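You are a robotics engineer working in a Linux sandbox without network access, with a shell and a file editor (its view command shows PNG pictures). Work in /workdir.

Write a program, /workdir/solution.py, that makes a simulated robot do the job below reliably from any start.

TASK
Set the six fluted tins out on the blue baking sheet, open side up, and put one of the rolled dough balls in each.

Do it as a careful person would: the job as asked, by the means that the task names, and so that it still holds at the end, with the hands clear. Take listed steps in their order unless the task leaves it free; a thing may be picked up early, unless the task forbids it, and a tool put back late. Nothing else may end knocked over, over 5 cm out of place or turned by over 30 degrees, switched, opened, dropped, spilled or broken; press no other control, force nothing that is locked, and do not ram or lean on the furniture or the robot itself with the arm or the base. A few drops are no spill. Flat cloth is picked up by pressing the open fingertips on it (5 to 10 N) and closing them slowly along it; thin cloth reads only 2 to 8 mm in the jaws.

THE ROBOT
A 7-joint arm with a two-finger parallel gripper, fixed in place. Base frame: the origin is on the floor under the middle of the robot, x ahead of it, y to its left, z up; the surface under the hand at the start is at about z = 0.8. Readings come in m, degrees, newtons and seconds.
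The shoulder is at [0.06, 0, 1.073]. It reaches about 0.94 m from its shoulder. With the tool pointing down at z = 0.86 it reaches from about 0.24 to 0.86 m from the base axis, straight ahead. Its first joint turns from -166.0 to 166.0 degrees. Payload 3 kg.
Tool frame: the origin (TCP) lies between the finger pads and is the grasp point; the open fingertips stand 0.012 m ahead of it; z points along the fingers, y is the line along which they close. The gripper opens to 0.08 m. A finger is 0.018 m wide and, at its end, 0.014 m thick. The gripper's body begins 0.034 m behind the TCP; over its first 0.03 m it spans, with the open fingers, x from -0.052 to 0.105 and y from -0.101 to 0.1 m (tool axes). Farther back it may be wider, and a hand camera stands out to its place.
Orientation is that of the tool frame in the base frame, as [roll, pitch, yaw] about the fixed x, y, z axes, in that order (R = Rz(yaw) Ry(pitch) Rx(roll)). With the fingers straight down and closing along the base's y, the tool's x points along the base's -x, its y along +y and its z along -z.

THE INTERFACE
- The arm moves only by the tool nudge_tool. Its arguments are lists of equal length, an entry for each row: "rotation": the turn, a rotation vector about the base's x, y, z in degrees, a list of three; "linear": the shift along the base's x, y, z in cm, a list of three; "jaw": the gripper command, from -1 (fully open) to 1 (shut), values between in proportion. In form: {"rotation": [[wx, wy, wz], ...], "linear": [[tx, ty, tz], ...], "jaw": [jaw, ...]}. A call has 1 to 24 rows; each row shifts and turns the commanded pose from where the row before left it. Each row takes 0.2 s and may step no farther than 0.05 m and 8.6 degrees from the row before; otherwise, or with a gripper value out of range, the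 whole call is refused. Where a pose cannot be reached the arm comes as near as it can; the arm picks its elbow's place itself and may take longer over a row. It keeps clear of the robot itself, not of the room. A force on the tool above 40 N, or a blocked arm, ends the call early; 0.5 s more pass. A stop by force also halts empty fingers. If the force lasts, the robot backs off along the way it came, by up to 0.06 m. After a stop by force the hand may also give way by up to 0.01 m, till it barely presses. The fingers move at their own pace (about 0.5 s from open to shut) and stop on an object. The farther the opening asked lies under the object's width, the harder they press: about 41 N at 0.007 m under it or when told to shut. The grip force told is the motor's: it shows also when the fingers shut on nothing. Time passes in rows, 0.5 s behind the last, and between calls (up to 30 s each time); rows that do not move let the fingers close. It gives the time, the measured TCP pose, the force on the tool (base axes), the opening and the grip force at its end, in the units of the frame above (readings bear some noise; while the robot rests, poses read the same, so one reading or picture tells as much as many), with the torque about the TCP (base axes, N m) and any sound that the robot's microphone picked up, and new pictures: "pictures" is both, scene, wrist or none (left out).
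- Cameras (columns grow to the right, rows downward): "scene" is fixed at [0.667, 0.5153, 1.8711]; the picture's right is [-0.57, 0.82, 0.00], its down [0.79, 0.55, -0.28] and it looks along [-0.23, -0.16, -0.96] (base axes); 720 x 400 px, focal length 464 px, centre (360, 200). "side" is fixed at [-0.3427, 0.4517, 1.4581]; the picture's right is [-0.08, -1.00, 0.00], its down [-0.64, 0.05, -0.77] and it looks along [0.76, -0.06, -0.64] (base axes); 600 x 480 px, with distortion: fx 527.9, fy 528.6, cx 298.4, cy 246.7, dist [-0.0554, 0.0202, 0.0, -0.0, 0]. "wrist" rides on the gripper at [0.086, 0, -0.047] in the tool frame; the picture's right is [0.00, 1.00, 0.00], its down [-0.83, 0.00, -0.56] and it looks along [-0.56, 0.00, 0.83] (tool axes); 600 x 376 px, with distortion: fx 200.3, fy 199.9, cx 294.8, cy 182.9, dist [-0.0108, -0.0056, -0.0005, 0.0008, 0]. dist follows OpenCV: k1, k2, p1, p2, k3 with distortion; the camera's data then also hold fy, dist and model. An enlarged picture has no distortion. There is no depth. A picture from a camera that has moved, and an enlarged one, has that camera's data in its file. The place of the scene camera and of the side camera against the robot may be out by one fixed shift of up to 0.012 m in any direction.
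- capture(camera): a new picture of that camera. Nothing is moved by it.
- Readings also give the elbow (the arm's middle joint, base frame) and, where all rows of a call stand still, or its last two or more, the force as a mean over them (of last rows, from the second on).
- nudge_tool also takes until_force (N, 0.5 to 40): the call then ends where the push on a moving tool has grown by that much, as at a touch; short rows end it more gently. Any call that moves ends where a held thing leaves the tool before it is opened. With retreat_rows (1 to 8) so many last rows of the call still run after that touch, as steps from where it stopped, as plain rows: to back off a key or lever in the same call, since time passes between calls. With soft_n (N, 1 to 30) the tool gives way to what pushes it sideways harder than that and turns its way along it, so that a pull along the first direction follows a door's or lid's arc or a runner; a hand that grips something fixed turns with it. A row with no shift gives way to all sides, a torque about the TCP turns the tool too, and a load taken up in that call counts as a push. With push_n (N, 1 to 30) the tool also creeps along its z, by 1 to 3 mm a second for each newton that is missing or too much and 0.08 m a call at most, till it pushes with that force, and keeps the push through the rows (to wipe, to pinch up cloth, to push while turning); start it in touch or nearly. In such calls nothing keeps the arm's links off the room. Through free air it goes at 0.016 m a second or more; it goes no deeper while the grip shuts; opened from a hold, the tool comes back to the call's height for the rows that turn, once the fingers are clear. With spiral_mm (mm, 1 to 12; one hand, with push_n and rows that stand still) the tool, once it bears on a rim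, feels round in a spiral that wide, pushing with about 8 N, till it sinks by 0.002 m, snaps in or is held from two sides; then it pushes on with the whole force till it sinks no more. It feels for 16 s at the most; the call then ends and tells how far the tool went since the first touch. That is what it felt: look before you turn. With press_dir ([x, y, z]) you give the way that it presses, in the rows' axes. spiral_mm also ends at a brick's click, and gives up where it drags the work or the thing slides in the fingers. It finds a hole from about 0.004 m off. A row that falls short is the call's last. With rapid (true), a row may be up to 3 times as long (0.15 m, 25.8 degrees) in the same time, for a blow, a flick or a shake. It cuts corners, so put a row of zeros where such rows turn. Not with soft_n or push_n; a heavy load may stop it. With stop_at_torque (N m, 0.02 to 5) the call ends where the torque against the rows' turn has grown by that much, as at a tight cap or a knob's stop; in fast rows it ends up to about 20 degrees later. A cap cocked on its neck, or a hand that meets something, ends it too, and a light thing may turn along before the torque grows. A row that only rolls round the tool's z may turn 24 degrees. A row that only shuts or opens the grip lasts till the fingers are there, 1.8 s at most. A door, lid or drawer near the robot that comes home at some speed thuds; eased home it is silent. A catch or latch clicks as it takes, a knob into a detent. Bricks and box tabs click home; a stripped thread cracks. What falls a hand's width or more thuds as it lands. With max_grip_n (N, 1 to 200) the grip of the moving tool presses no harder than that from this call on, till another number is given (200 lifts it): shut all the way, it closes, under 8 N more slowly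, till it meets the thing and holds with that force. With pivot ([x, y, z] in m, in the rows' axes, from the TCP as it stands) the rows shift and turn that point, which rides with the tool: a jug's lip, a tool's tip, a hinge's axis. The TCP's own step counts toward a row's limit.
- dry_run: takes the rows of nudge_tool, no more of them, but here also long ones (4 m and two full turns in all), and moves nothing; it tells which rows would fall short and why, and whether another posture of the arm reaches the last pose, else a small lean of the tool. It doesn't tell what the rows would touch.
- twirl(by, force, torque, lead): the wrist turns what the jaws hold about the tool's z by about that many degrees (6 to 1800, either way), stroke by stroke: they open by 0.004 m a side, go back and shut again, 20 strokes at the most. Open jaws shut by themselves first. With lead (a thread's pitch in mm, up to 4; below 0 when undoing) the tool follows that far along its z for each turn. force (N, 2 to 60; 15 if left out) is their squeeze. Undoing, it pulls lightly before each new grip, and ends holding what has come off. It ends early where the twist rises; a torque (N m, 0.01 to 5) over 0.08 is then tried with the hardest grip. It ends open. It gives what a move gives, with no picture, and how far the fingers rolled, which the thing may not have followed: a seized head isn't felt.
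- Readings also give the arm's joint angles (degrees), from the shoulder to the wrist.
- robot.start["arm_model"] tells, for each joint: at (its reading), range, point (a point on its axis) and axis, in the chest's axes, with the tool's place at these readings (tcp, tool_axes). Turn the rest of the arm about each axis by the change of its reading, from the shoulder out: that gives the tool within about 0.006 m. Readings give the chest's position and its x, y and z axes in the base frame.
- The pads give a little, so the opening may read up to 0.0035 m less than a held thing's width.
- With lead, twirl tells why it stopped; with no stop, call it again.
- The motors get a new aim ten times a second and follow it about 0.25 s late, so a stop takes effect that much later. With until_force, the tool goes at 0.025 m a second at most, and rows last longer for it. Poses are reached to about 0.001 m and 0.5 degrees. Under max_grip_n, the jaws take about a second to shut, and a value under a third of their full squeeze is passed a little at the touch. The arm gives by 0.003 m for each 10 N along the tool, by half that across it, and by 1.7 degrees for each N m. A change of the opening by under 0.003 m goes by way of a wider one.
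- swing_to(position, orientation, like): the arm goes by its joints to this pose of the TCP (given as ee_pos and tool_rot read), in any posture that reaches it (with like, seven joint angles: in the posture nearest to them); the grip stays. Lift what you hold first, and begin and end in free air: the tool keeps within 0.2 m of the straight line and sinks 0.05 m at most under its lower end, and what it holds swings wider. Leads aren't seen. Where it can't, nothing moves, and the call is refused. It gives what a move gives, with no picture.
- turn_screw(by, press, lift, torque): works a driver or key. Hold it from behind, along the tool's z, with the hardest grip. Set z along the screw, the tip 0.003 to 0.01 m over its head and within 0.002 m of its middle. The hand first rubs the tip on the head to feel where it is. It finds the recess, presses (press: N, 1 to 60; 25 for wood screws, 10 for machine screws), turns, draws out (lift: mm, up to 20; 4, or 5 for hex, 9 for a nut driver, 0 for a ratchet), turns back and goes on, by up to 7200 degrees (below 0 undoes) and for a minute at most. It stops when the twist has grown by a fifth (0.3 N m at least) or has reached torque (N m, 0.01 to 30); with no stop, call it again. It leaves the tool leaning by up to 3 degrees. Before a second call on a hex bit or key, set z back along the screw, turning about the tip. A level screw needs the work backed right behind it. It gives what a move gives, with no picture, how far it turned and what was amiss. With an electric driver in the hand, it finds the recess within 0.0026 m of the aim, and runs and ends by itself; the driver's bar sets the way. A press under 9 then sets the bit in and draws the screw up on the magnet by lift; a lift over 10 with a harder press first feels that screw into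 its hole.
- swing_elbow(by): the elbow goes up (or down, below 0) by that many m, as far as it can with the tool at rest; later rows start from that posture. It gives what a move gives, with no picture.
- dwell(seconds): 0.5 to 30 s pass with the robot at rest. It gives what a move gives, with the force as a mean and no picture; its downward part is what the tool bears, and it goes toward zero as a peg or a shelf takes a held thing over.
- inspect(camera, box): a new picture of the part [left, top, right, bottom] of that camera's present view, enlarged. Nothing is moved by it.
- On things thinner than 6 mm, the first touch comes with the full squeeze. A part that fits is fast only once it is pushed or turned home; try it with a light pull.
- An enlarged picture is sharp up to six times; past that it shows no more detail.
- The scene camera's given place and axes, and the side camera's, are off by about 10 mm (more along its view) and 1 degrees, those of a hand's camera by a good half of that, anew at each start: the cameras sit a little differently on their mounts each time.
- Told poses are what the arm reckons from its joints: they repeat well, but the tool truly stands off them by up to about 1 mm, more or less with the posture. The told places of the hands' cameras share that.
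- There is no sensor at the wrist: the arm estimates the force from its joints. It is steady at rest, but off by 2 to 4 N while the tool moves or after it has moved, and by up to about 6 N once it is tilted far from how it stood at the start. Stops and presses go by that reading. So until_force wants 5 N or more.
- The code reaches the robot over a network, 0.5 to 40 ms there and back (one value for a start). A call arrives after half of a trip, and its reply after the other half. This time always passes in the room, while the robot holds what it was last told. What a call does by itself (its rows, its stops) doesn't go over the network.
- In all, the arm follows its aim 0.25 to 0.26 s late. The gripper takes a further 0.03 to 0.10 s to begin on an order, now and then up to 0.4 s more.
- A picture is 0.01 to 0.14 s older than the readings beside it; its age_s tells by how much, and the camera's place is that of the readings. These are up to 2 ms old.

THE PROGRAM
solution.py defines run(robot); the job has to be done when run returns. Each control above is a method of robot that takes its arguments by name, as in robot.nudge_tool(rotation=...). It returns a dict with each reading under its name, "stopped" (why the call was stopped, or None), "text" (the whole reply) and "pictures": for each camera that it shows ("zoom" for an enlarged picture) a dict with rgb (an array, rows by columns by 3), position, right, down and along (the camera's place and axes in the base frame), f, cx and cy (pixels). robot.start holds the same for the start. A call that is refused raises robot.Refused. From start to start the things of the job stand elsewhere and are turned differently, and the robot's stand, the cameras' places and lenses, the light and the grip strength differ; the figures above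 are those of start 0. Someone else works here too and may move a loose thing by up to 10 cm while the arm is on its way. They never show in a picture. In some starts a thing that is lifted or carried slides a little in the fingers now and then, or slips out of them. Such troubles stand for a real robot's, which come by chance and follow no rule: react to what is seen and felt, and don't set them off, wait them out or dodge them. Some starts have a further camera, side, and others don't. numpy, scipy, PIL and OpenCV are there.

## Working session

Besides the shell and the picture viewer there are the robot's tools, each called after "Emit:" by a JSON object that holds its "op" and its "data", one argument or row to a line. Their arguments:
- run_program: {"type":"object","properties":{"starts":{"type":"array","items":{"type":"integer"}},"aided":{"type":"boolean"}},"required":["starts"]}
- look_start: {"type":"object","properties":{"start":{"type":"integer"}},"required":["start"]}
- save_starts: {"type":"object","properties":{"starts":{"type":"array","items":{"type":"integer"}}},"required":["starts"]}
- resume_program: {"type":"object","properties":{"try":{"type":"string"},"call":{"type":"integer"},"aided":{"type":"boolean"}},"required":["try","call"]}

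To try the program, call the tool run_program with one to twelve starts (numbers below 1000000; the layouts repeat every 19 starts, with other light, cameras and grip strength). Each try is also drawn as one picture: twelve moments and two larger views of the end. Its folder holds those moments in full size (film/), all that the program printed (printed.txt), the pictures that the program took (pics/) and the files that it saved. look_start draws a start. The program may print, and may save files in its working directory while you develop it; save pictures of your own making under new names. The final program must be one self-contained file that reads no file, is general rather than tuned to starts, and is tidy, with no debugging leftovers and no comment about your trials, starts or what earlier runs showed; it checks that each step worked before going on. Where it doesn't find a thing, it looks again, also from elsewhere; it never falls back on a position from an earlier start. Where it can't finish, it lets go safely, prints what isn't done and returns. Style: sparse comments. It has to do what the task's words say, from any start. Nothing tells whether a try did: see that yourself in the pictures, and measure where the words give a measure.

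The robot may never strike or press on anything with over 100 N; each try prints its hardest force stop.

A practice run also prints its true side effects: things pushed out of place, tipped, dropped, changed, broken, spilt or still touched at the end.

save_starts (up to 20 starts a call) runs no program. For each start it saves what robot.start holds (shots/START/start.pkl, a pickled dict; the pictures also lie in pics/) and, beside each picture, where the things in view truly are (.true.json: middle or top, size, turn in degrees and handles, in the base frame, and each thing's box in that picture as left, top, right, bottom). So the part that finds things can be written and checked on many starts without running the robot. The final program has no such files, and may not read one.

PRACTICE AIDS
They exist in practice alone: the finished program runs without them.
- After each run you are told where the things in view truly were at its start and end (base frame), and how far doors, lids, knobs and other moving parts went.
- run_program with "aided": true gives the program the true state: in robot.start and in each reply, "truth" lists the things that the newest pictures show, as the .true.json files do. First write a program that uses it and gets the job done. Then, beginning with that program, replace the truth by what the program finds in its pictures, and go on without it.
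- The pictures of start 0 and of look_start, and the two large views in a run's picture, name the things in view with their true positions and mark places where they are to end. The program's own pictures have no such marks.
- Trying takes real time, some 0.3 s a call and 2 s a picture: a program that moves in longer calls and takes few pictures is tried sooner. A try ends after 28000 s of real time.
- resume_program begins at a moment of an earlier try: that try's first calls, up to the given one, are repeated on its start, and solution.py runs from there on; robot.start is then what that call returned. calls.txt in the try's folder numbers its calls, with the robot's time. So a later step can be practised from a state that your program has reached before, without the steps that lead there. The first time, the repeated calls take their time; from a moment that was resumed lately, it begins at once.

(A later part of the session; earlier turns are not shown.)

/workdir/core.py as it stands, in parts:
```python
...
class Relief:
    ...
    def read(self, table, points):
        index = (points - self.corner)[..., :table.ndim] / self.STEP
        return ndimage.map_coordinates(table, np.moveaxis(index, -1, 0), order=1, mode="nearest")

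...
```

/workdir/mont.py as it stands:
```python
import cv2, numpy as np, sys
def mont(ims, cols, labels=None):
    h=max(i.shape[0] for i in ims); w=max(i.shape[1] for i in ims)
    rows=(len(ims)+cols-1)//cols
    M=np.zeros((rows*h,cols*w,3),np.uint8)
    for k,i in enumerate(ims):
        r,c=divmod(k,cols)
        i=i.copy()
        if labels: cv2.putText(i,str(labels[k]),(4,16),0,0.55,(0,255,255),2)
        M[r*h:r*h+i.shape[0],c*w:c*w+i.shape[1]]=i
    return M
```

```bash
cd /workdir; python3 - <<'E'
import glob, cv2
from mont import mont
ims=[];n=[]
for d in sorted(glob.glob('runs/021_start*')):
    fs=sorted(glob.glob(d+'/pics/*_wrist.png'))
    ims.append(cv2.imread(fs[-1])); n.append(d[-3:]+' '+fs[-1].split('/')[-1])
    print(d, len(fs), len(open(d+'/calls.txt').readlines()), repr(open(d+'/printed.txt').read()[:200]))
cv2.imwrite('tmp/a.png',mont(ims[:6],3,n[:6]))
cv2.imwrite('tmp/b.png',mont(ims[6:],3,n[6:]))
E
```

```text
runs/021_start200 61 168 ''
runs/021_start201 59 159 ''
runs/021_start202 61 162 ''
runs/021_start203 61 167 ''
runs/021_start204 59 155 ''
runs/021_start205 67 171 ''
runs/021_start206 59 159 ''
runs/021_start207 58 161 ''
runs/021_start208 59 156 ''
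runs/021_start209 57 158 ''
runs/021_start210 57 158 ''
runs/021_start211 58 165 ''
```

View /workdir/tmp/a.png

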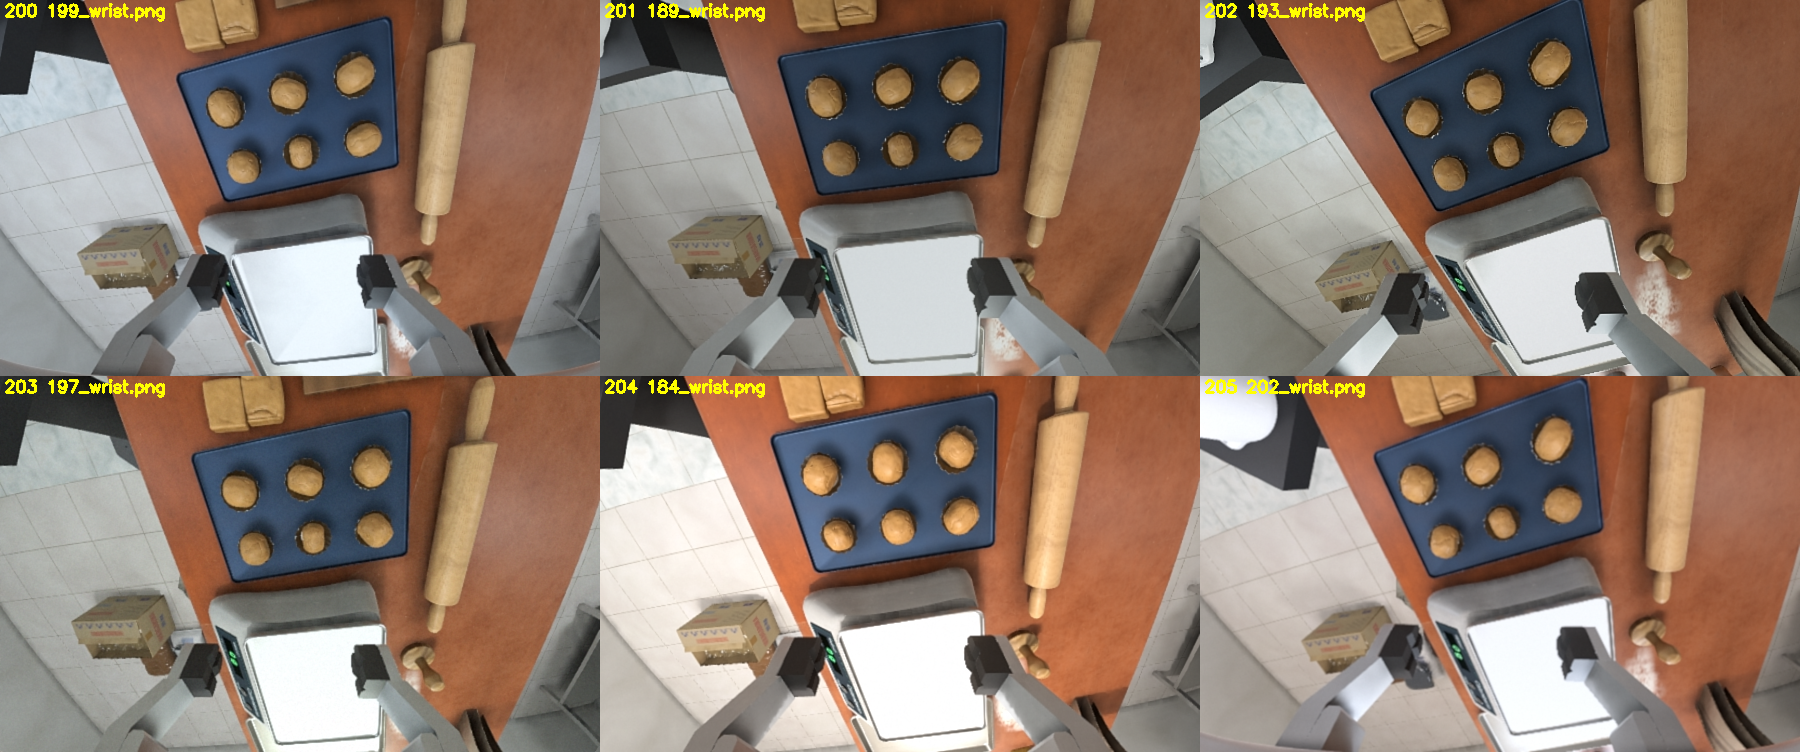

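View /workdir/tmp/b.png

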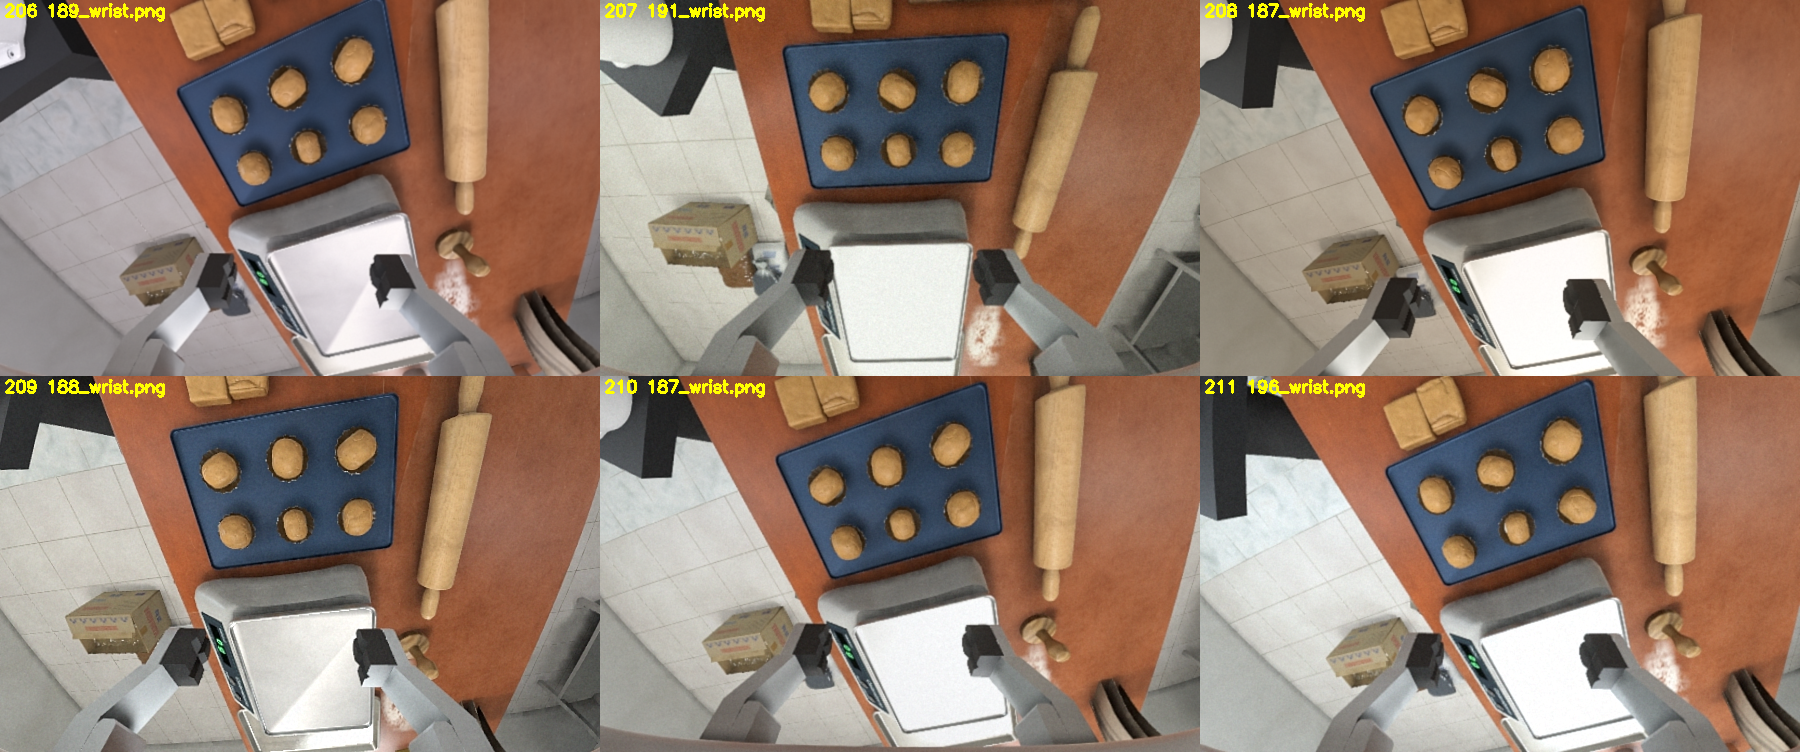

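```bash
cd /workdir; cat runs/021_start205/pics/202_wrist.json; echo; python3 - <<'E'
import glob, json, numpy as np
for d in sorted(glob.glob('runs/021_start*')):
    fs=sorted(glob.glob(d+'/pics/*_wrist.json'))
    out=[]
    for f in fs:
        j=json.load(open(f))
        p=np.array(j['position']); r=np.array(j['right']); dn=np.array(j['down']); a=np.array(j['along'])
        # tool axes from camera axes
        x=-0.83*dn-0.56*a; z=-0.56*dn+0.83*a
        t=p-0.086*x+0.047*z
        out.append('%s(%.2f,%.2f,%.3f)'%(f.split('/')[-1][:3],*t))
    print(d[-3:], len(fs)); print('  '+' '.join(out[8:]))
E
```

```text
{"position": [0.5286, 0.1006, 1.1597], "right": [0.8782, 0.4782, 0.0007], "down": [0.4434, -0.8148, 0.3735], "along": [0.1792, -0.3277, -0.9277], "f": 200.3, "cx": 294.8, "cy": 182.9, "fy": 199.9, "dist": [-0.0108, -0.0056, -0.0005, 0.0008, 0], "model": "radial", "age_s": 0.122}
200 61
  013(0.66,0.31,0.892) 015(0.66,0.31,0.860) 020(0.68,0.13,0.865) 022(0.67,0.13,0.900) 025(0.67,0.25,0.891) 026(0.67,0.25,0.859) 031(0.68,0.06,0.866) 036(0.68,0.06,0.900) 039(0.71,0.44,0.903) 040(0.71,0.44,0.862) 045(0.75,0.14,0.867) 050(0.75,0.14,0.907) 053(0.60,0.47,0.895) 055(0.60,0.47,0.862) 060(0.82,0.21,0.866) 065(0.82,0.21,0.900) 066(0.53,0.41,0.895) 068(0.53,0.41,0.862) 073(0.61,0.13,0.866) 078(0.61,0.13,0.900) 079(0.65,0.57,0.925) 080(0.65,0.57,0.862) 085(0.68,0.20,0.868) 090(0.68,0.20,0.927) 092(0.47,0.34,0.885) 094(0.47,0.34,0.854) 098(0.75,0.28,0.869) 103(0.75,0.28,0.899) 104(0.50,0.50,0.885) 105(0.49,0.50,0.858) 112(0.82,0.21,0.893) 118(0.82,0.21,0.900) 119(0.44,0.55,0.884) 121(0.44,0.55,0.859) 127(0.68,0.06,0.892) 133(0.68,0.06,0.900) 135(0.38,0.51,0.885) 137(0.38,0.51,0.859) 143(0.75,0.14,0.892) 149(0.75,0.14,0.900) 151(0.29,0.55,0.885) 152(0.29,0.55,0.859) 159(0.75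,0.28,0.892) 165(0.75,0.28,0.900) 166(0.36,0.59,0.883) 167(0.36,0.59,0.858) 175(0.61,0.13,0.892) 180(0.61,0.13,0.901) 183(0.36,0.66,0.885) 184(0.36,0.66,0.858) 190(0.68,0.20,0.892) 196(0.68,0.20,0.900) 199(0.74,0.13,1.096)
201 59
  015(0.67,-0.04,0.901) 017(0.67,-0.04,0.860) 022(0.51,-0.34,0.866) 027(0.51,-0.33,0.910) 030(0.75,-0.08,0.894) 031(0.75,-0.08,0.861) 036(0.61,-0.34,0.866) 041(0.61,-0.33,0.900) 042(0.84,-0.08,0.902) 044(0.84,-0.08,0.860) 049(0.71,-0.33,0.867) 054(0.71,-0.33,0.908) 056(0.52,0.09,0.893) 058(0.52,0.09,0.854) 063(0.51,-0.24,0.867) 068(0.51,-0.24,0.908) 069(0.76,0.02,0.892) 070(0.77,-0.01,0.958) 072(0.66,-0.01,0.892) 073(0.67,-0.01,0.861) 078(0.61,-0.24,0.864) 083(0.61,-0.24,0.900) 084(0.84,0.07,0.923) 085(0.84,0.07,0.859) 090(0.71,-0.24,0.866) 095(0.71,-0.24,0.900) 096(0.70,0.11,0.885) 098(0.70,0.11,0.858) 105(0.71,-0.33,0.892) 111(0.71,-0.33,0.900) 113(0.70,0.18,0.883) 114(0.70,0.18,0.858) 121(0.51,-0.33,0.892) 127(0.51,-0.33,0.901) 129(0.63,0.19,0.885) 130(0.63,0.19,0.858) 137(0.61,-0.34,0.891) 143(0.61,-0.34,0.900) 144(0.60,0.29,0.884) 145(0.60,0.29,0.859) 153(0.71,-0.24,0.892) 159(0.71,-0.24,0.900) 160(0.67,0.27,0.885) 161(0.67,0.27,0.859) 168(0.51,-0.24,0.893) 174(0.51,-0.24,0.900) 175(0.72,0.31,0.885) 176(0.72,0.32,0.859) 183(0.61,-0.24,0.893) 188(0.61,-0.24,0.899) 189(0.60,-0.33,1.096)
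202 61
  014(0.65,-0.18,0.895) 015(0.65,-0.18,0.863) 020(0.41,-0.44,0.866) 025(0.41,-0.44,0.900) 028(0.57,-0.25,0.888) 029(0.57,-0.25,0.856) 034(0.51,-0.44,0.866) 039(0.51,-0.44,0.899) 041(0.54,-0.08,0.895) 043(0.54,-0.08,0.862) 048(0.50,-0.32,0.893) 050(0.50,-0.32,0.900) 051(0.56,-0.30,0.892) 053(0.56,-0.30,0.861) 058(0.41,-0.34,0.865) 063(0.41,-0.34,0.903) 064(0.76,-0.19,0.903) 066(0.76,-0.19,0.863) 071(0.61,-0.44,0.867) 076(0.61,-0.44,0.910) 077(0.74,-0.09,0.895) 078(0.74,-0.09,0.861) 083(0.51,-0.34,0.866) 088(0.51,-0.34,0.900) 089(0.69,0.03,0.887) 091(0.69,0.03,0.853) 095(0.61,-0.34,0.867) 100(0.61,-0.34,0.900) 101(0.60,0.00,0.885) 103(0.60,0.00,0.858) 110(0.61,-0.44,0.892) 116(0.61,-0.44,0.900) 117(0.60,0.08,0.885) 118(0.60,0.08,0.858) 125(0.41,-0.44,0.892) 131(0.41,-0.44,0.900) 132(0.53,0.09,0.884) 133(0.53,0.09,0.859) 140(0.51,-0.44,0.892) 146(0.51,-0.44,0.900) 147(0.57,0.16,0.885) 148(0.57,0.16,0.858) 155(0.61,-0.34,0.892) 161(0.61,-0.34,0.900) 162(0.62,0.21,0.883) 163(0.62,0.21,0.859) 170(0.41,-0.34,0.892) 175(0.41,-0.34,0.899) 176(0.49,0.18,0.885) 178(0.50,0.18,0.858) 185(0.51,-0.34,0.892) 191(0.51,-0.34,0.900) 193(0.49,-0.43,1.097)
203 61
  014(0.60,0.39,0.893) 016(0.60,0.39,0.863) 021(0.71,0.09,0.866) 026(0.71,0.09,0.900) 028(0.70,0.44,0.895) 030(0.70,0.44,0.863) 035(0.78,0.17,0.865) 040(0.78,0.17,0.900) 041(0.63,0.51,0.897) 043(0.63,0.51,0.861) 045(0.55,0.44,0.921) 046(0.57,0.45,0.920) 049(0.59,0.42,0.896) 051(0.60,0.42,0.863) 056(0.64,0.16,0.865) 061(0.64,0.16,0.900) 062(0.69,0.55,0.896) 063(0.69,0.55,0.862) 068(0.85,0.24,0.868) 073(0.85,0.24,0.899) 074(0.57,0.63,0.888) 076(0.57,0.63,0.853) 080(0.71,0.23,0.867) 085(0.71,0.23,0.899) 086(0.76,0.50,0.896) 088(0.76,0.50,0.861) 092(0.78,0.31,0.867) 097(0.78,0.31,0.900) 098(0.53,0.53,0.884) 100(0.53,0.53,0.858) 107(0.71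,0.09,0.893) 112(0.71,0.09,0.899) 116(0.47,0.58,0.883) 117(0.47,0.58,0.858) 124(0.85,0.24,0.893) 131(0.85,0.24,0.900) 135(0.42,0.54,0.884) 136(0.42,0.54,0.859) 142(0.78,0.17,0.892) 148(0.78,0.17,0.900) 150(0.33,0.58,0.883) 151(0.33,0.59,0.859) 158(0.64,0.16,0.892) 164(0.64,0.16,0.900) 165(0.40,0.63,0.884) 166(0.40,0.63,0.858) 173(0.78,0.31,0.893) 178(0.78,0.31,0.899) 181(0.39,0.69,0.883) 182(0.39,0.69,0.859) 188(0.71,0.23,0.892) 194(0.71,0.23,0.900) 197(0.74,0.16,1.095)
204 59
  011(0.59,0.36,0.894) 013(0.59,0.36,0.863) 018(0.66,0.06,0.866) 023(0.66,0.06,0.901) 026(0.66,0.06,0.891) 028(0.69,0.01,0.957) 029(0.64,0.44,0.895) 031(0.64,0.44,0.863) 036(0.74,0.13,0.867) 041(0.74,0.13,0.900) 042(0.53,0.43,0.896) 044(0.53,0.43,0.863) 049(0.81,0.20,0.866) 054(0.81,0.20,0.900) 055(0.71,0.37,0.892) 057(0.71,0.36,0.859) 062(0.60,0.13,0.870) 067(0.60,0.13,0.900) 068(0.66,0.55,0.917) 069(0.66,0.55,0.864) 074(0.67,0.20,0.866) 079(0.67,0.20,0.917) 080(0.50,0.29,0.893) 082(0.50,0.29,0.860) 086(0.75,0.27,0.871) 091(0.74,0.27,0.900) 092(0.50,0.50,0.884) 094(0.50,0.50,0.859) 101(0.81,0.20,0.893) 107(0.81,0.20,0.900) 108(0.44,0.55,0.885) 109(0.44,0.55,0.859) 116(0.74,0.13,0.892) 122(0.74,0.13,0.900) 123(0.38,0.51,0.884) 124(0.38,0.51,0.858) 131(0.74,0.27,0.891) 137(0.74,0.27,0.900) 138(0.36,0.59,0.885) 139(0.36,0.59,0.858) 146(0.60,0.13,0.892) 152(0.60,0.13,0.900) 154(0.29,0.55,0.884) 155(0.29,0.55,0.858) 162(0.67,0.20,0.892) 167(0.67,0.20,0.900) 170(0.36,0.65,0.884) 171(0.36,0.66,0.857) 177(0.66,0.06,0.892) 183(0.66,0.06,0.900) 184(0.73,0.13,1.096)
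205 67
  011(0.45,0.24,0.894) 013(0.45,0.24,0.861) 018(0.51,-0.03,0.865) 023(0.51,-0.03,0.902) 024(0.52,0.34,0.894) 026(0.52,0.33,0.861) 031(0.58,0.04,0.866) 036(0.58,0.04,0.900) 038(0.22,0.27,0.888) 040(0.22,0.27,0.854) 045(0.44,0.03,0.866) 050(0.44,0.03,0.906) 054(0.60,0.41,0.896) 055(0.60,0.42,0.861) 060(0.65,0.12,0.866) 065(0.65,0.11,0.900) 066(0.53,0.49,0.893) 068(0.53,0.49,0.860) 072(0.51,0.11,0.867) 077(0.51,0.11,0.900) 078(0.41,0.51,0.886) 080(0.41,0.52,0.855) 084(0.54,0.25,0.863) 087(0.54,0.25,0.901) 089(0.56,0.30,0.986) 090(0.49,0.37,0.892) 091(0.51,0.42,0.956) 093(0.49,0.37,0.897) 094(0.49,0.37,0.863) 100(0.49,0.37,0.901) 101(0.48,0.37,0.893) 102(0.48,0.37,0.862) 107(0.58,0.18,0.866) 111(0.58,0.18,0.901) 112(0.35,0.43,0.885) 114(0.35,0.43,0.857) 120(0.51,-0.03,0.892) 126(0.51,-0.03,0.900) 127(0.30,0.48,0.884) 129(0.29,0.48,0.858) 135(0.65,0.12,0.892) 141(0.65,0.11,0.900) 142(0.24,0.44,0.883) 143(0.24,0.44,0.859) 150(0.58,0.04,0.892) 156(0.58,0.04,0.901) 157(0.22,0.52,0.884) 158(0.22,0.52,0.858) 165(0.43,0.03,0.892) 171(0.43,0.03,0.900) 172(0.15,0.48,0.885) 173(0.15,0.48,0.858) 180(0.58,0.18,0.893) 185(0.58,0.18,0.901) 187(0.21,0.59,0.884) 188(0.22,0.59,0.859) 195(0.51,0.10,0.893) 201(0.51,0.10,0.900) 202(0.56,0.04,1.096)
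206 59
  015(0.74,-0.18,0.896) 016(0.74,-0.18,0.861) 021(0.41,-0.44,0.866) 026(0.41,-0.44,0.900) 029(0.65,-0.10,0.894) 030(0.65,-0.10,0.862) 035(0.51,-0.44,0.866) 040(0.51,-0.44,0.900) 043(0.54,-0.24,0.893) 044(0.54,-0.24,0.859) 049(0.41,-0.34,0.868) 054(0.41,-0.34,0.900) 055(0.65,-0.24,0.891) 057(0.65,-0.24,0.858) 062(0.61,-0.44,0.867) 068(0.61,-0.44,0.918) 069(0.74,-0.09,0.895) 071(0.70,-0.15,0.957) 072(0.71,0.01,0.894) 073(0.71,0.01,0.855) 078(0.51,-0.34,0.867) 083(0.51,-0.34,0.908) 085(0.69,-0.09,0.893) 087(0.69,-0.10,0.862) 091(0.61,-0.34,0.866) 096(0.61,-0.34,0.901) 097(0.60,0.00,0.884) 099(0.60,0.00,0.858) 107(0.61,-0.44,0.892) 113(0.61,-0.44,0.900) 114(0.60,0.08,0.885) 115(0.60,0.08,0.858) 122(0.41,-0.44,0.893) 128(0.41,-0.44,0.900) 129(0.53,0.09,0.884) 130(0.53,0.09,0.859) 137(0.51,-0.44,0.892) 143(0.51,-0.44,0.900) 144(0.57,0.16,0.884) 145(0.57,0.17,0.858) 152(0.61,-0.34,0.893) 158(0.61,-0.34,0.899) 159(0.50,0.18,0.886) 160(0.49,0.18,0.857) 167(0.41,-0.34,0.892) 173(0.41,-0.34,0.899) 174(0.62,0.21,0.885) 175(0.62,0.21,0.858) 182(0.51,-0.34,0.893) 187(0.51,-0.34,0.900) 189(0.49,-0.43,1.096)
207 58
  016(0.42,0.38,0.894) 017(0.42,0.38,0.861) 022(0.48,0.09,0.866) 027(0.48,0.09,0.901) 028(0.46,0.46,0.894) 030(0.46,0.46,0.901) 031(0.46,0.46,0.861) 036(0.55,0.16,0.866) 041(0.55,0.16,0.908) 042(0.24,0.48,0.885) 044(0.24,0.48,0.854) 049(0.41,0.16,0.865) 054(0.41,0.16,0.900) 055(0.39,0.57,0.899) 057(0.39,0.57,0.858) 062(0.62,0.23,0.867) 067(0.62,0.23,0.900) 068(0.57,0.54,0.891) 070(0.57,0.54,0.858) 074(0.48,0.23,0.867) 079(0.48,0.23,0.918) 084(0.47,0.64,0.892) 085(0.47,0.64,0.857) 090(0.56,0.30,0.867) 095(0.55,0.30,0.924) 097(0.32,0.54,0.884) 099(0.32,0.54,0.858) 107(0.62,0.23,0.892) 113(0.62,0.23,0.900) 115(0.26,0.59,0.883) 116(0.26,0.59,0.858) 123(0.48,0.09,0.892) 129(0.48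,0.09,0.900) 130(0.20,0.55,0.884) 131(0.20,0.55,0.858) 138(0.55,0.16,0.891) 144(0.55,0.16,0.901) 146(0.11,0.59,0.884) 147(0.11,0.59,0.858) 154(0.41,0.16,0.892) 160(0.41,0.16,0.900) 161(0.18,0.63,0.885) 162(0.18,0.63,0.859) 169(0.55,0.30,0.892) 174(0.55,0.30,0.899) 175(0.18,0.69,0.884) 177(0.18,0.69,0.858) 183(0.49,0.23,0.893) 189(0.49,0.23,0.901) 191(0.55,0.16,1.095)
208 59
  011(0.52,0.29,0.894) 013(0.52,0.29,0.861) 018(0.58,-0.02,0.867) 023(0.58,-0.02,0.900) 026(0.58,0.35,0.894) 028(0.62,0.31,0.956) 030(0.53,0.36,0.893) 031(0.53,0.36,0.861) 036(0.65,0.05,0.865) 041(0.65,0.05,0.900) 042(0.64,0.43,0.894) 044(0.64,0.43,0.860) 049(0.51,0.04,0.866) 054(0.52,0.04,0.901) 055(0.58,0.53,0.891) 057(0.58,0.53,0.861) 062(0.72,0.12,0.866) 067(0.72,0.12,0.900) 068(0.41,0.33,0.911) 070(0.41,0.33,0.859) 074(0.58,0.12,0.866) 079(0.59,0.11,0.900) 080(0.48,0.47,0.891) 082(0.48,0.48,0.859) 086(0.66,0.19,0.871) 091(0.65,0.19,0.899) 092(0.42,0.43,0.885) 094(0.42,0.43,0.858) 101(0.58,-0.02,0.892) 107(0.58,-0.02,0.899) 108(0.36,0.48,0.885) 109(0.36,0.48,0.859) 116(0.73,0.12,0.892) 122(0.73,0.12,0.900) 123(0.31,0.44,0.884) 125(0.31,0.44,0.858) 132(0.66,0.05,0.892) 138(0.65,0.05,0.901) 139(0.22,0.48,0.884) 140(0.22,0.48,0.858) 147(0.51,0.05,0.892) 153(0.51,0.05,0.900) 154(0.29,0.52,0.885) 155(0.29,0.52,0.858) 162(0.65,0.19,0.894) 168(0.65,0.19,0.900) 170(0.28,0.59,0.884) 171(0.28,0.59,0.859) 178(0.59,0.12,0.893) 183(0.59,0.12,0.900) 187(0.64,0.04,1.095)
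209 57
  013(0.61,0.34,0.892) 015(0.61,0.33,0.858) 020(0.63,0.09,0.865) 025(0.63,0.09,0.901) 027(0.62,0.44,0.894) 029(0.63,0.44,0.862) 034(0.70,0.16,0.865) 040(0.70,0.16,0.900) 041(0.51,0.42,0.894) 043(0.51,0.42,0.861) 048(0.57,0.15,0.865) 053(0.56,0.15,0.900) 054(0.70,0.51,0.926) 056(0.70,0.51,0.862) 061(0.78,0.23,0.868) 066(0.78,0.23,0.933) 067(0.62,0.57,0.913) 069(0.62,0.57,0.862) 073(0.64,0.22,0.867) 078(0.64,0.23,0.919) 080(0.54,0.63,0.895) 082(0.54,0.63,0.854) 086(0.71,0.30,0.866) 091(0.71,0.30,0.908) 092(0.46,0.54,0.885) 094(0.46,0.54,0.858) 101(0.78,0.23,0.893) 107(0.78,0.23,0.900) 108(0.40,0.59,0.883) 109(0.40,0.59,0.859) 116(0.63,0.09,0.893) 122(0.63,0.09,0.900) 123(0.34,0.55,0.885) 125(0.34,0.55,0.858) 131(0.71,0.16,0.893) 137(0.70,0.16,0.900) 138(0.32,0.63,0.885) 140(0.32,0.63,0.858) 146(0.71,0.30,0.891) 153(0.71,0.30,0.901) 155(0.32,0.69,0.885) 157(0.32,0.69,0.857) 164(0.57,0.15,0.893) 170(0.56,0.16,0.901) 172(0.25,0.59,0.885) 173(0.26,0.59,0.858) 180(0.63,0.23,0.892) 185(0.63,0.23,0.900) 188(0.70,0.16,1.096)
210 57
  015(0.57,0.28,0.895) 016(0.57,0.28,0.861) 021(0.60,-0.02,0.866) 026(0.60,-0.02,0.900) 029(0.61,0.36,0.894) 030(0.61,0.36,0.861) 035(0.67,0.05,0.866) 040(0.67,0.05,0.901) 043(0.52,0.39,0.894) 044(0.52,0.39,0.862) 049(0.53,0.05,0.865) 054(0.53,0.05,0.901) 056(0.67,0.42,0.893) 058(0.67,0.42,0.861) 063(0.74,0.12,0.866) 068(0.74,0.12,0.900) 070(0.61,0.49,0.895) 072(0.61,0.49,0.863) 076(0.60,0.12,0.866) 081(0.60,0.12,0.901) 083(0.41,0.30,0.886) 085(0.41,0.30,0.854) 089(0.67,0.19,0.866) 094(0.67,0.19,0.901) 095(0.42,0.43,0.884) 097(0.42,0.43,0.858) 105(0.74,0.12,0.893) 111(0.74,0.12,0.900) 113(0.36,0.48,0.885) 114(0.36,0.48,0.859) 121(0.60,-0.02,0.892) 127(0.60,-0.02,0.901) 128(0.31,0.44,0.884) 129(0.31,0.44,0.858) 136(0.67,0.05,0.892) 142(0.67,0.05,0.900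) 143(0.28,0.52,0.884) 144(0.29,0.52,0.858) 151(0.67,0.19,0.893) 156(0.67,0.19,0.901) 158(0.28,0.59,0.884) 159(0.28,0.59,0.859) 165(0.53,0.05,0.892) 171(0.53,0.05,0.899) 172(0.22,0.48,0.884) 173(0.22,0.48,0.857) 180(0.60,0.12,0.893) 185(0.60,0.12,0.900) 187(0.66,0.05,1.097)
211 58
  012(0.49,-0.60,0.985) 016(0.24,-0.65,0.892) 017(0.24,-0.65,0.861) 022(-0.01,-0.66,0.867) 027(-0.01,-0.66,0.901) 029(0.30,-0.59,0.896) 031(0.30,-0.59,0.862) 036(0.06,-0.73,0.865) 041(0.06,-0.73,0.900) 045(0.41,-0.72,0.894) 046(0.41,-0.72,0.862) 051(0.13,-0.81,0.866) 056(0.13,-0.81,0.899) 059(0.36,-0.53,0.896) 060(0.36,-0.53,0.862) 065(0.06,-0.59,0.865) 070(0.06,-0.59,0.900) 073(0.49,-0.65,0.894) 074(0.49,-0.65,0.860) 079(0.13,-0.67,0.865) 084(0.12,-0.67,0.899) 088(0.22,-0.50,0.888) 089(0.22,-0.50,0.854) 093(0.20,-0.74,0.866) 098(0.20,-0.74,0.900) 099(0.43,-0.50,0.886) 101(0.43,-0.49,0.858) 108(0.13,-0.81,0.891) 113(0.13,-0.81,0.899) 116(0.48,-0.44,0.883) 117(0.48,-0.44,0.858) 124(-0.02,-0.66,0.893) 130(-0.02,-0.66,0.900) 132(0.44,-0.38,0.884) 134(0.44,-0.38,0.859) 140(0.06,-0.74,0.891) 146(0.06,-0.74,0.899) 148(0.52,-0.36,0.884) 149(0.52,-0.36,0.858) 157(0.20,-0.74,0.893) 163(0.20,-0.74,0.900) 164(0.48,-0.29,0.885) 165(0.48,-0.29,0.858) 173(0.06,-0.59,0.892) 178(0.06,-0.59,0.900) 180(0.59,-0.36,0.884) 181(0.59,-0.36,0.858) 187(0.13,-0.67,0.892) 193(0.13,-0.67,0.900) 196(0.05,-0.71,1.095)
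```

```bash
cd /workdir; python3 - <<'E'
import glob, cv2
from mont import mont
def seq(s, lo, hi):
    fs=[f for f in sorted(glob.glob(f'runs/021_start{s}/pics/*_wrist.png')) if lo<=int(f.split('/')[-1][:3])<=hi]
    return [(cv2.resize(cv2.imread(f),(450,282),interpolation=cv2.INTER_AREA), f'{s} '+f.split('/')[-1][:3]) for f in fs]
def out(name, L):
    cv2.imwrite(name, mont([a for a,_ in L],4,[b for _,b in L]))
out('tmp/a.png', seq(200,13,36)+seq(202,41,63))
out('tmp/b.png', seq(205,78,111)+seq(207,27,36))
out('tmp/c.png', seq(201,68,73)[:4]+seq(203,41,49)[:5]+seq(204,23,29)[:4]+seq(206,68,72)[:4]+seq(208,26,30)[:3])
E
```

```text
(no output)
```

View /workdir/tmp/a.png

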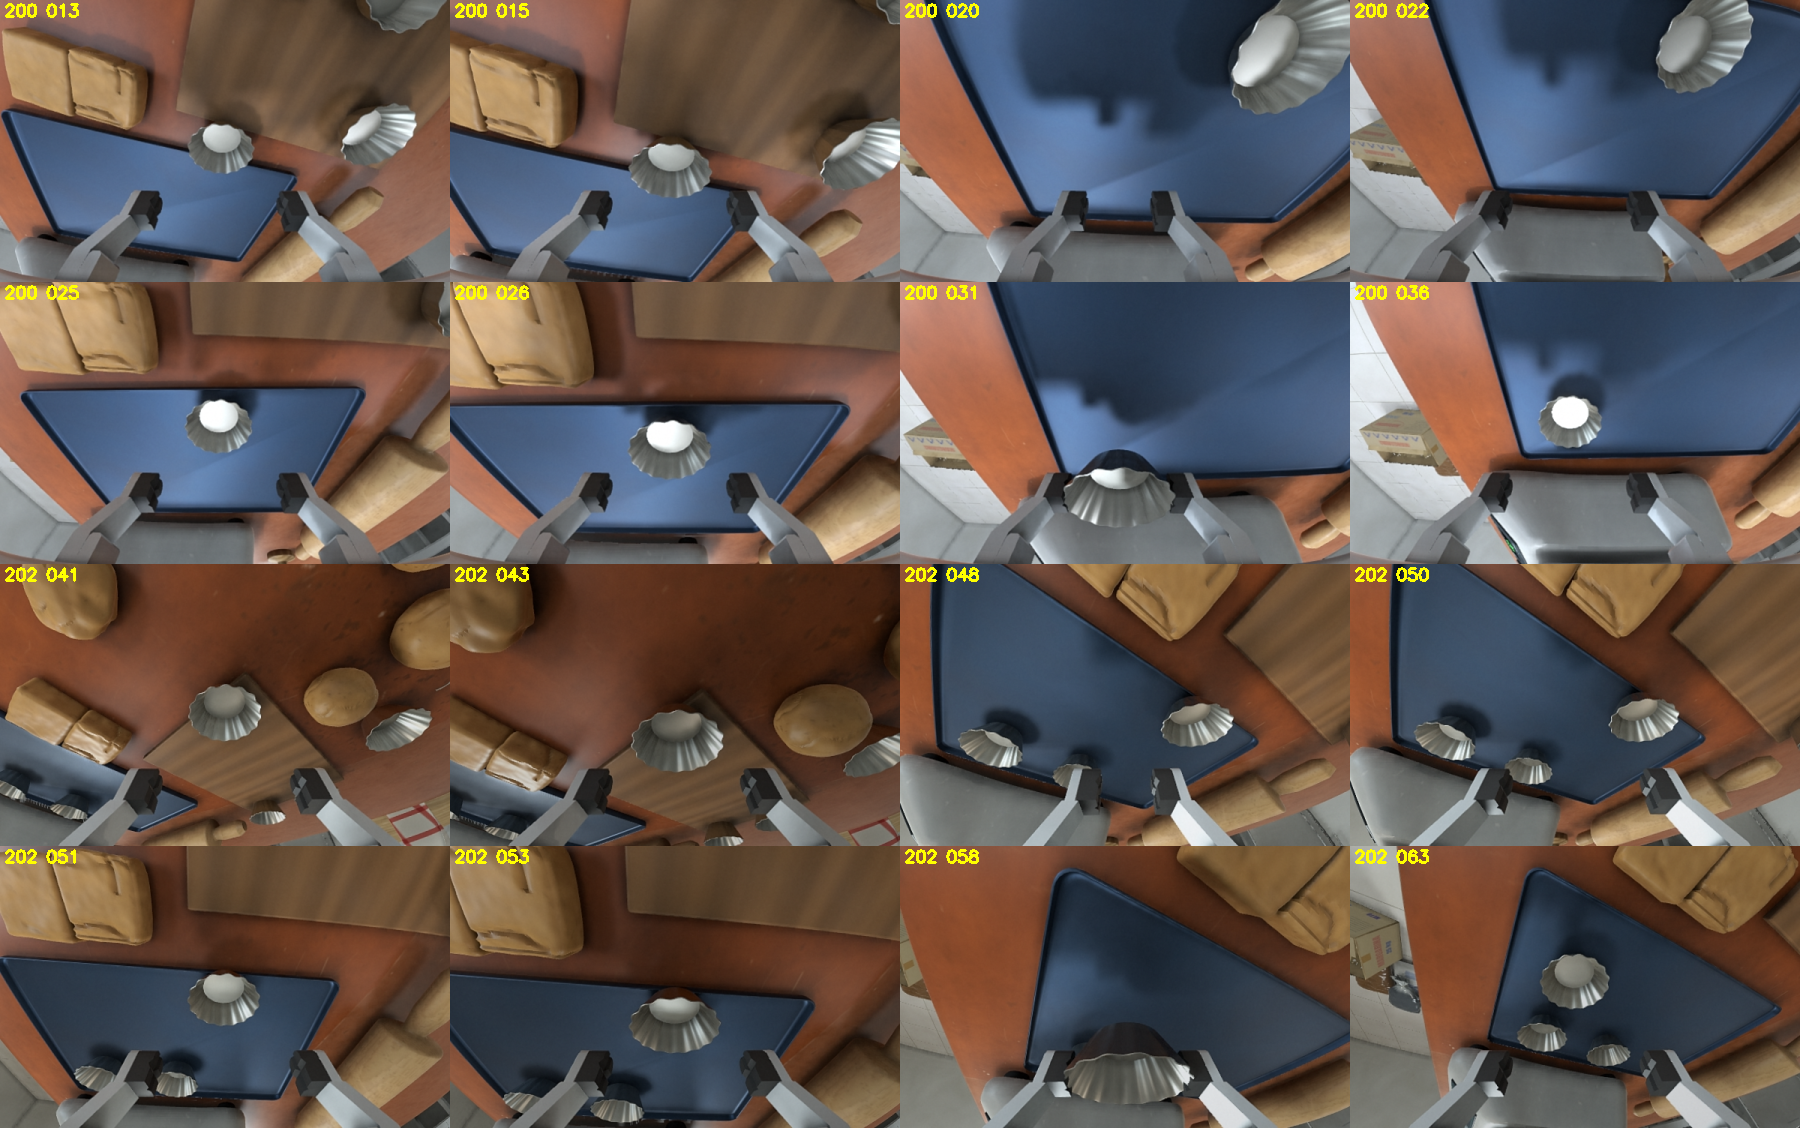

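View /workdir/tmp/b.png

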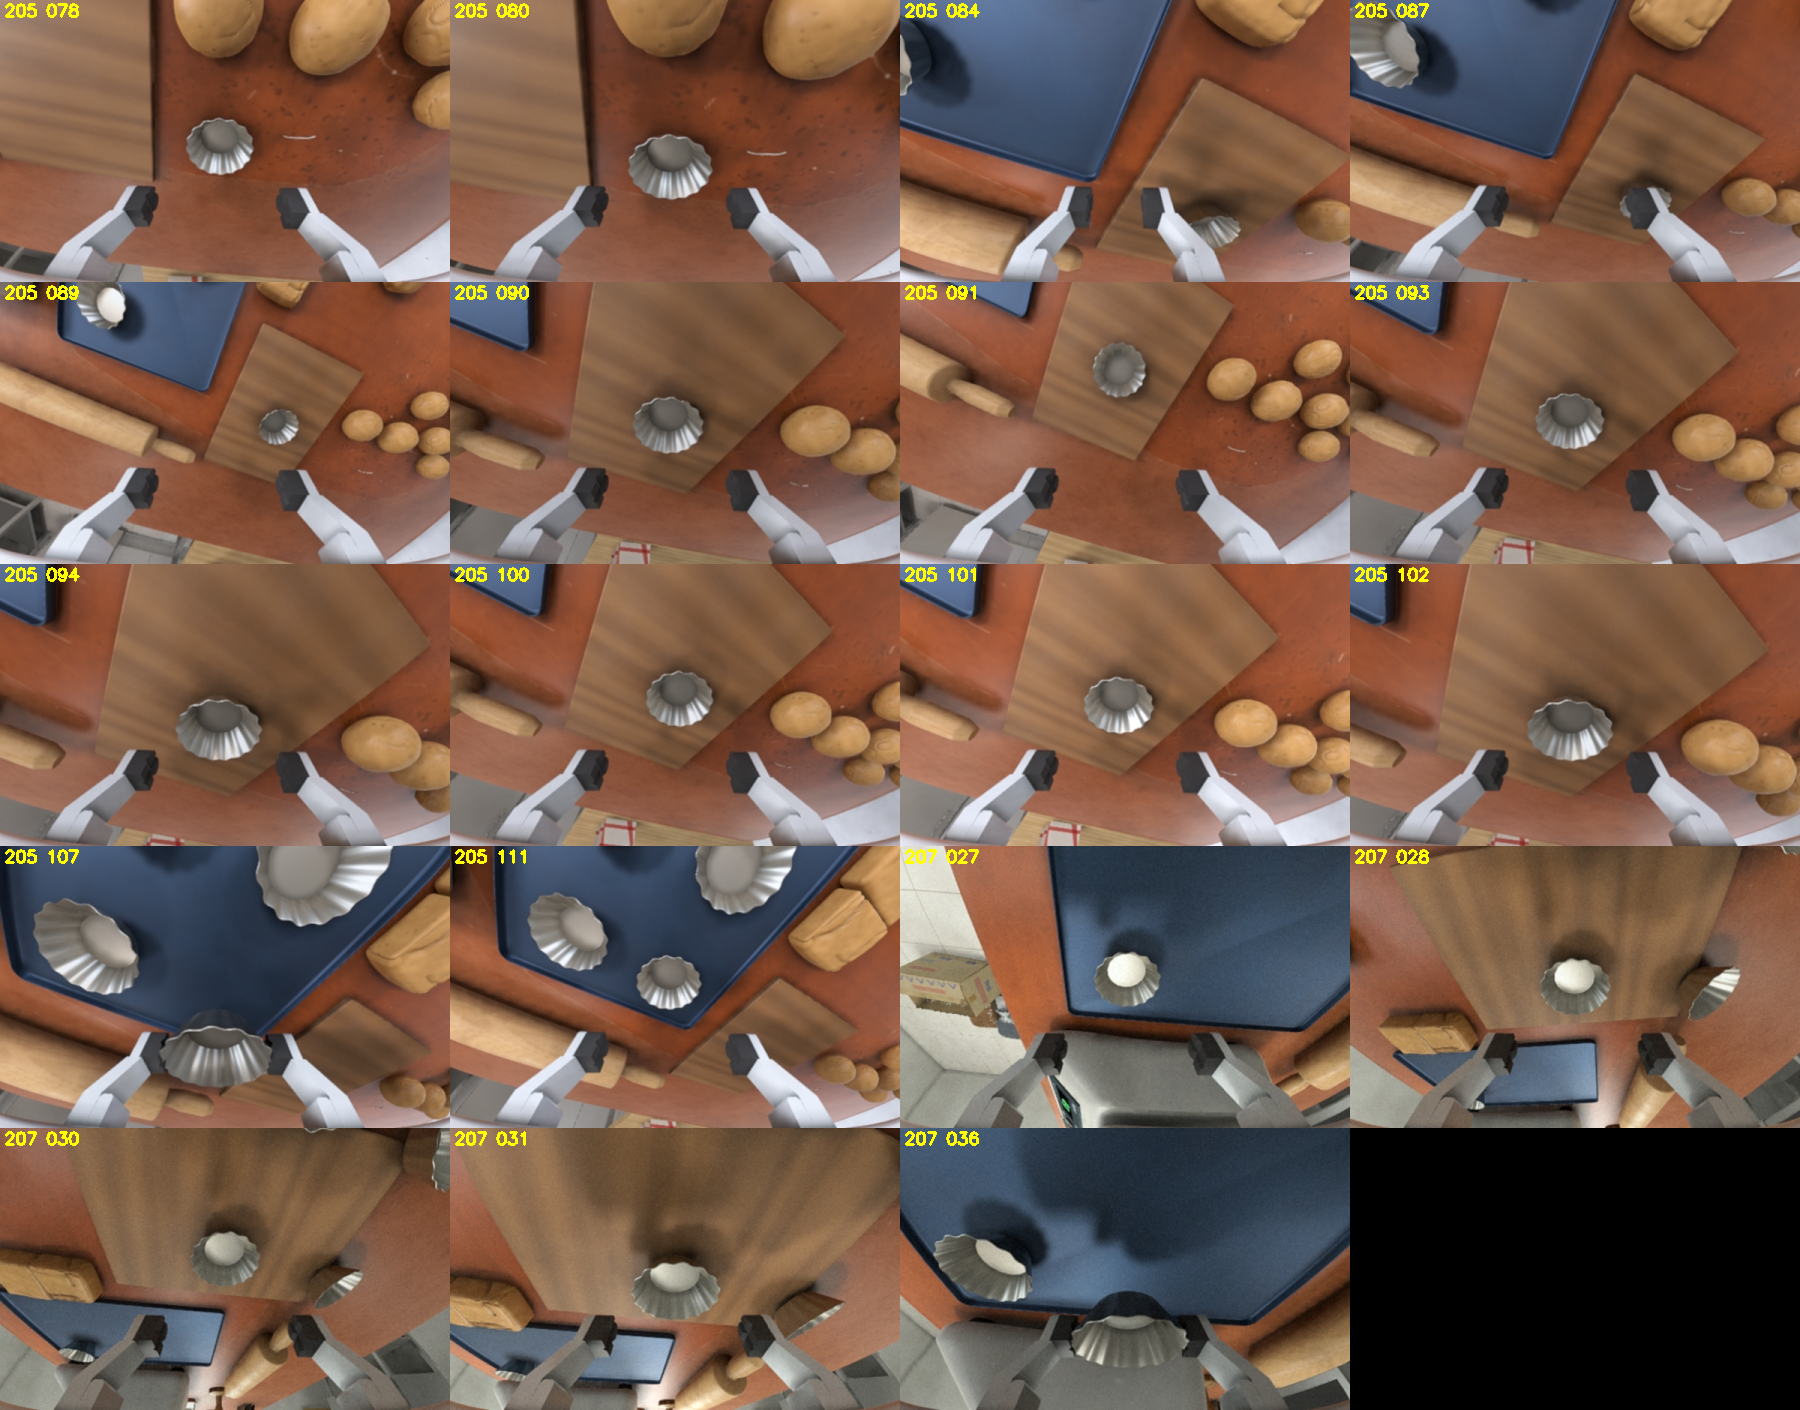

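View /workdir/tmp/c.png

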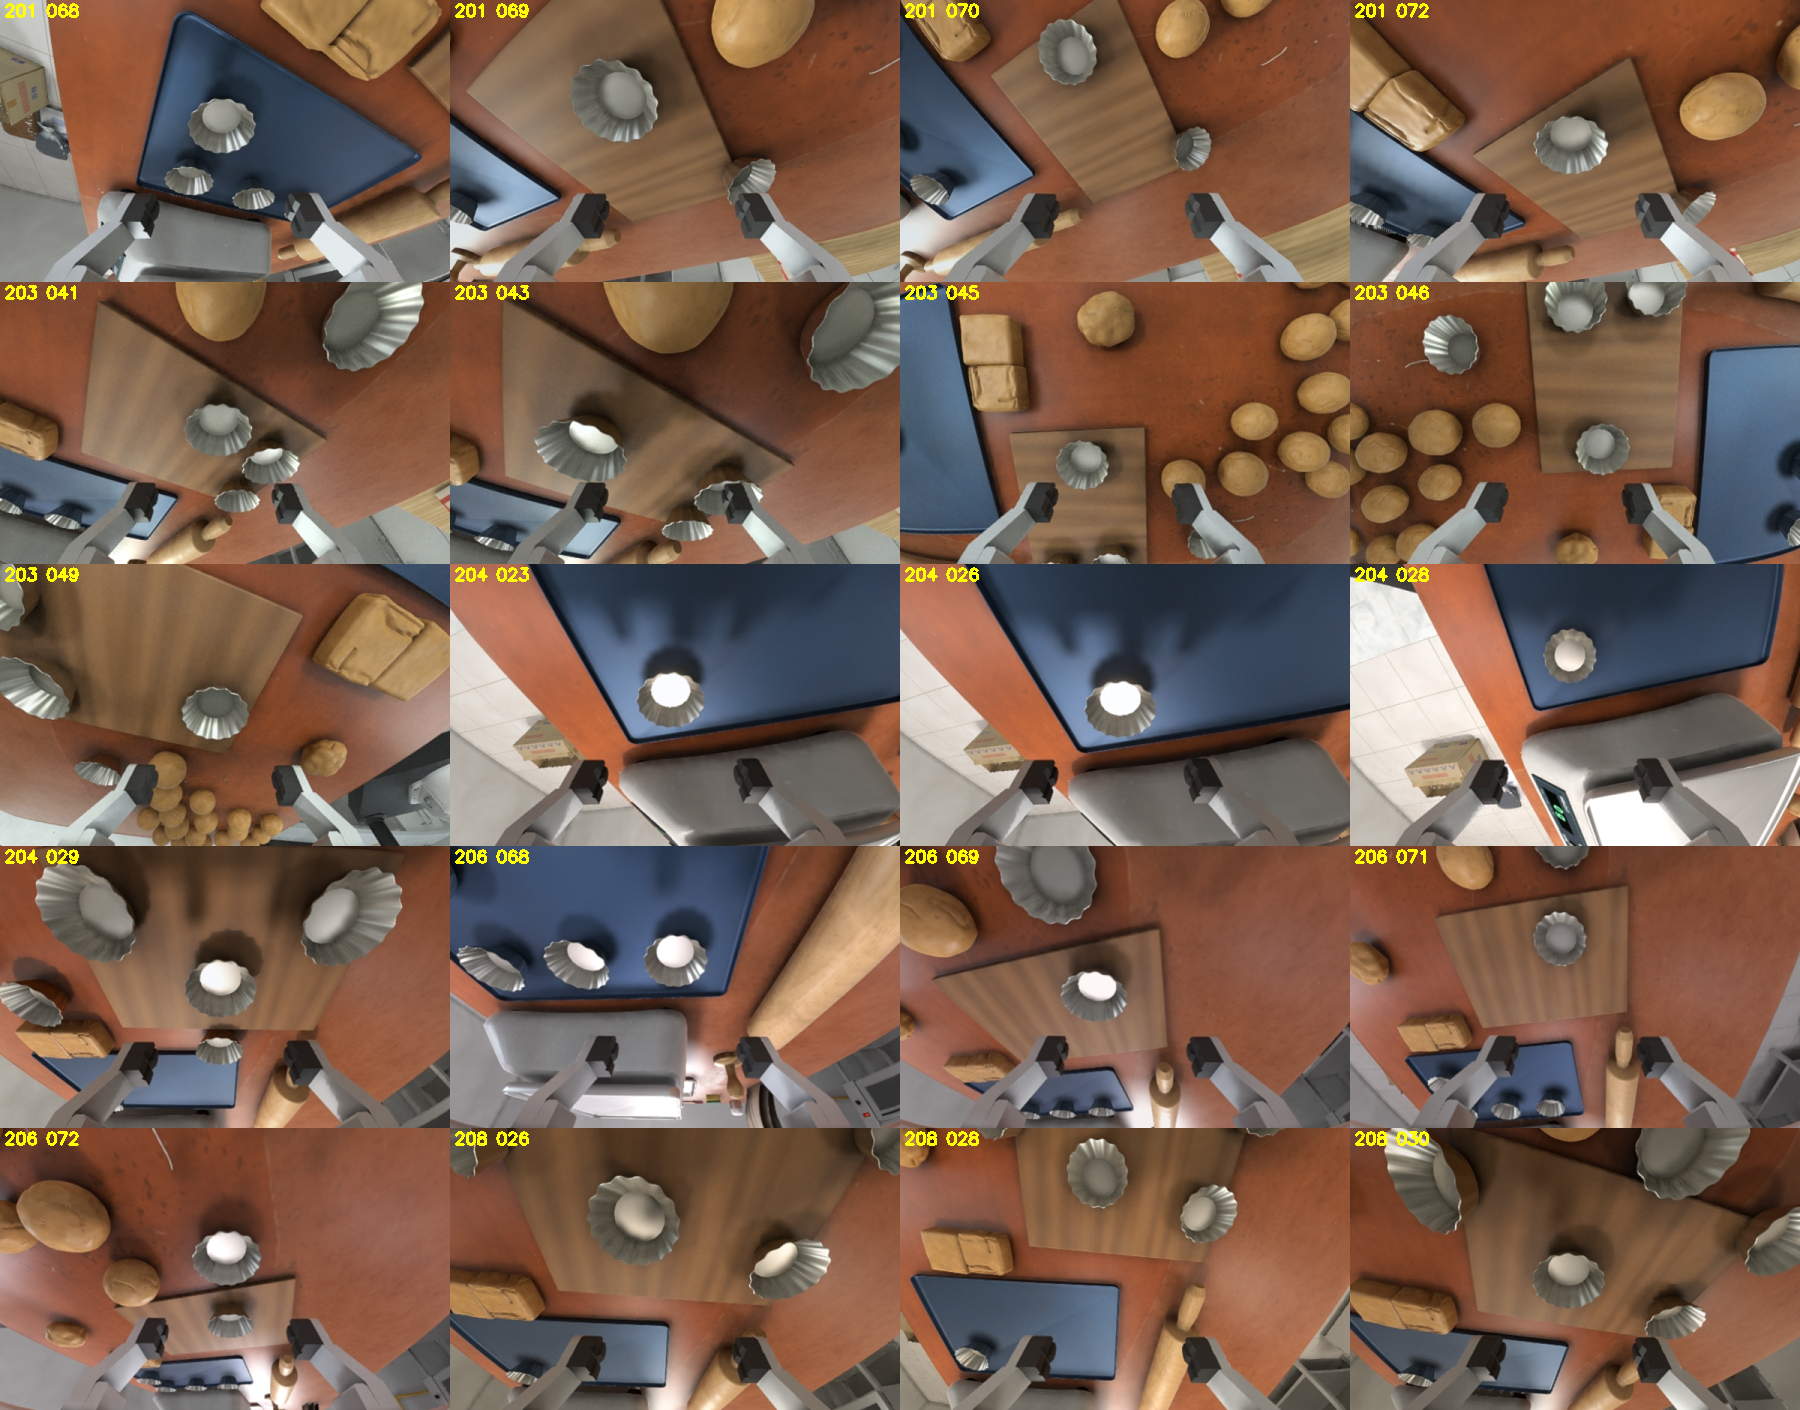

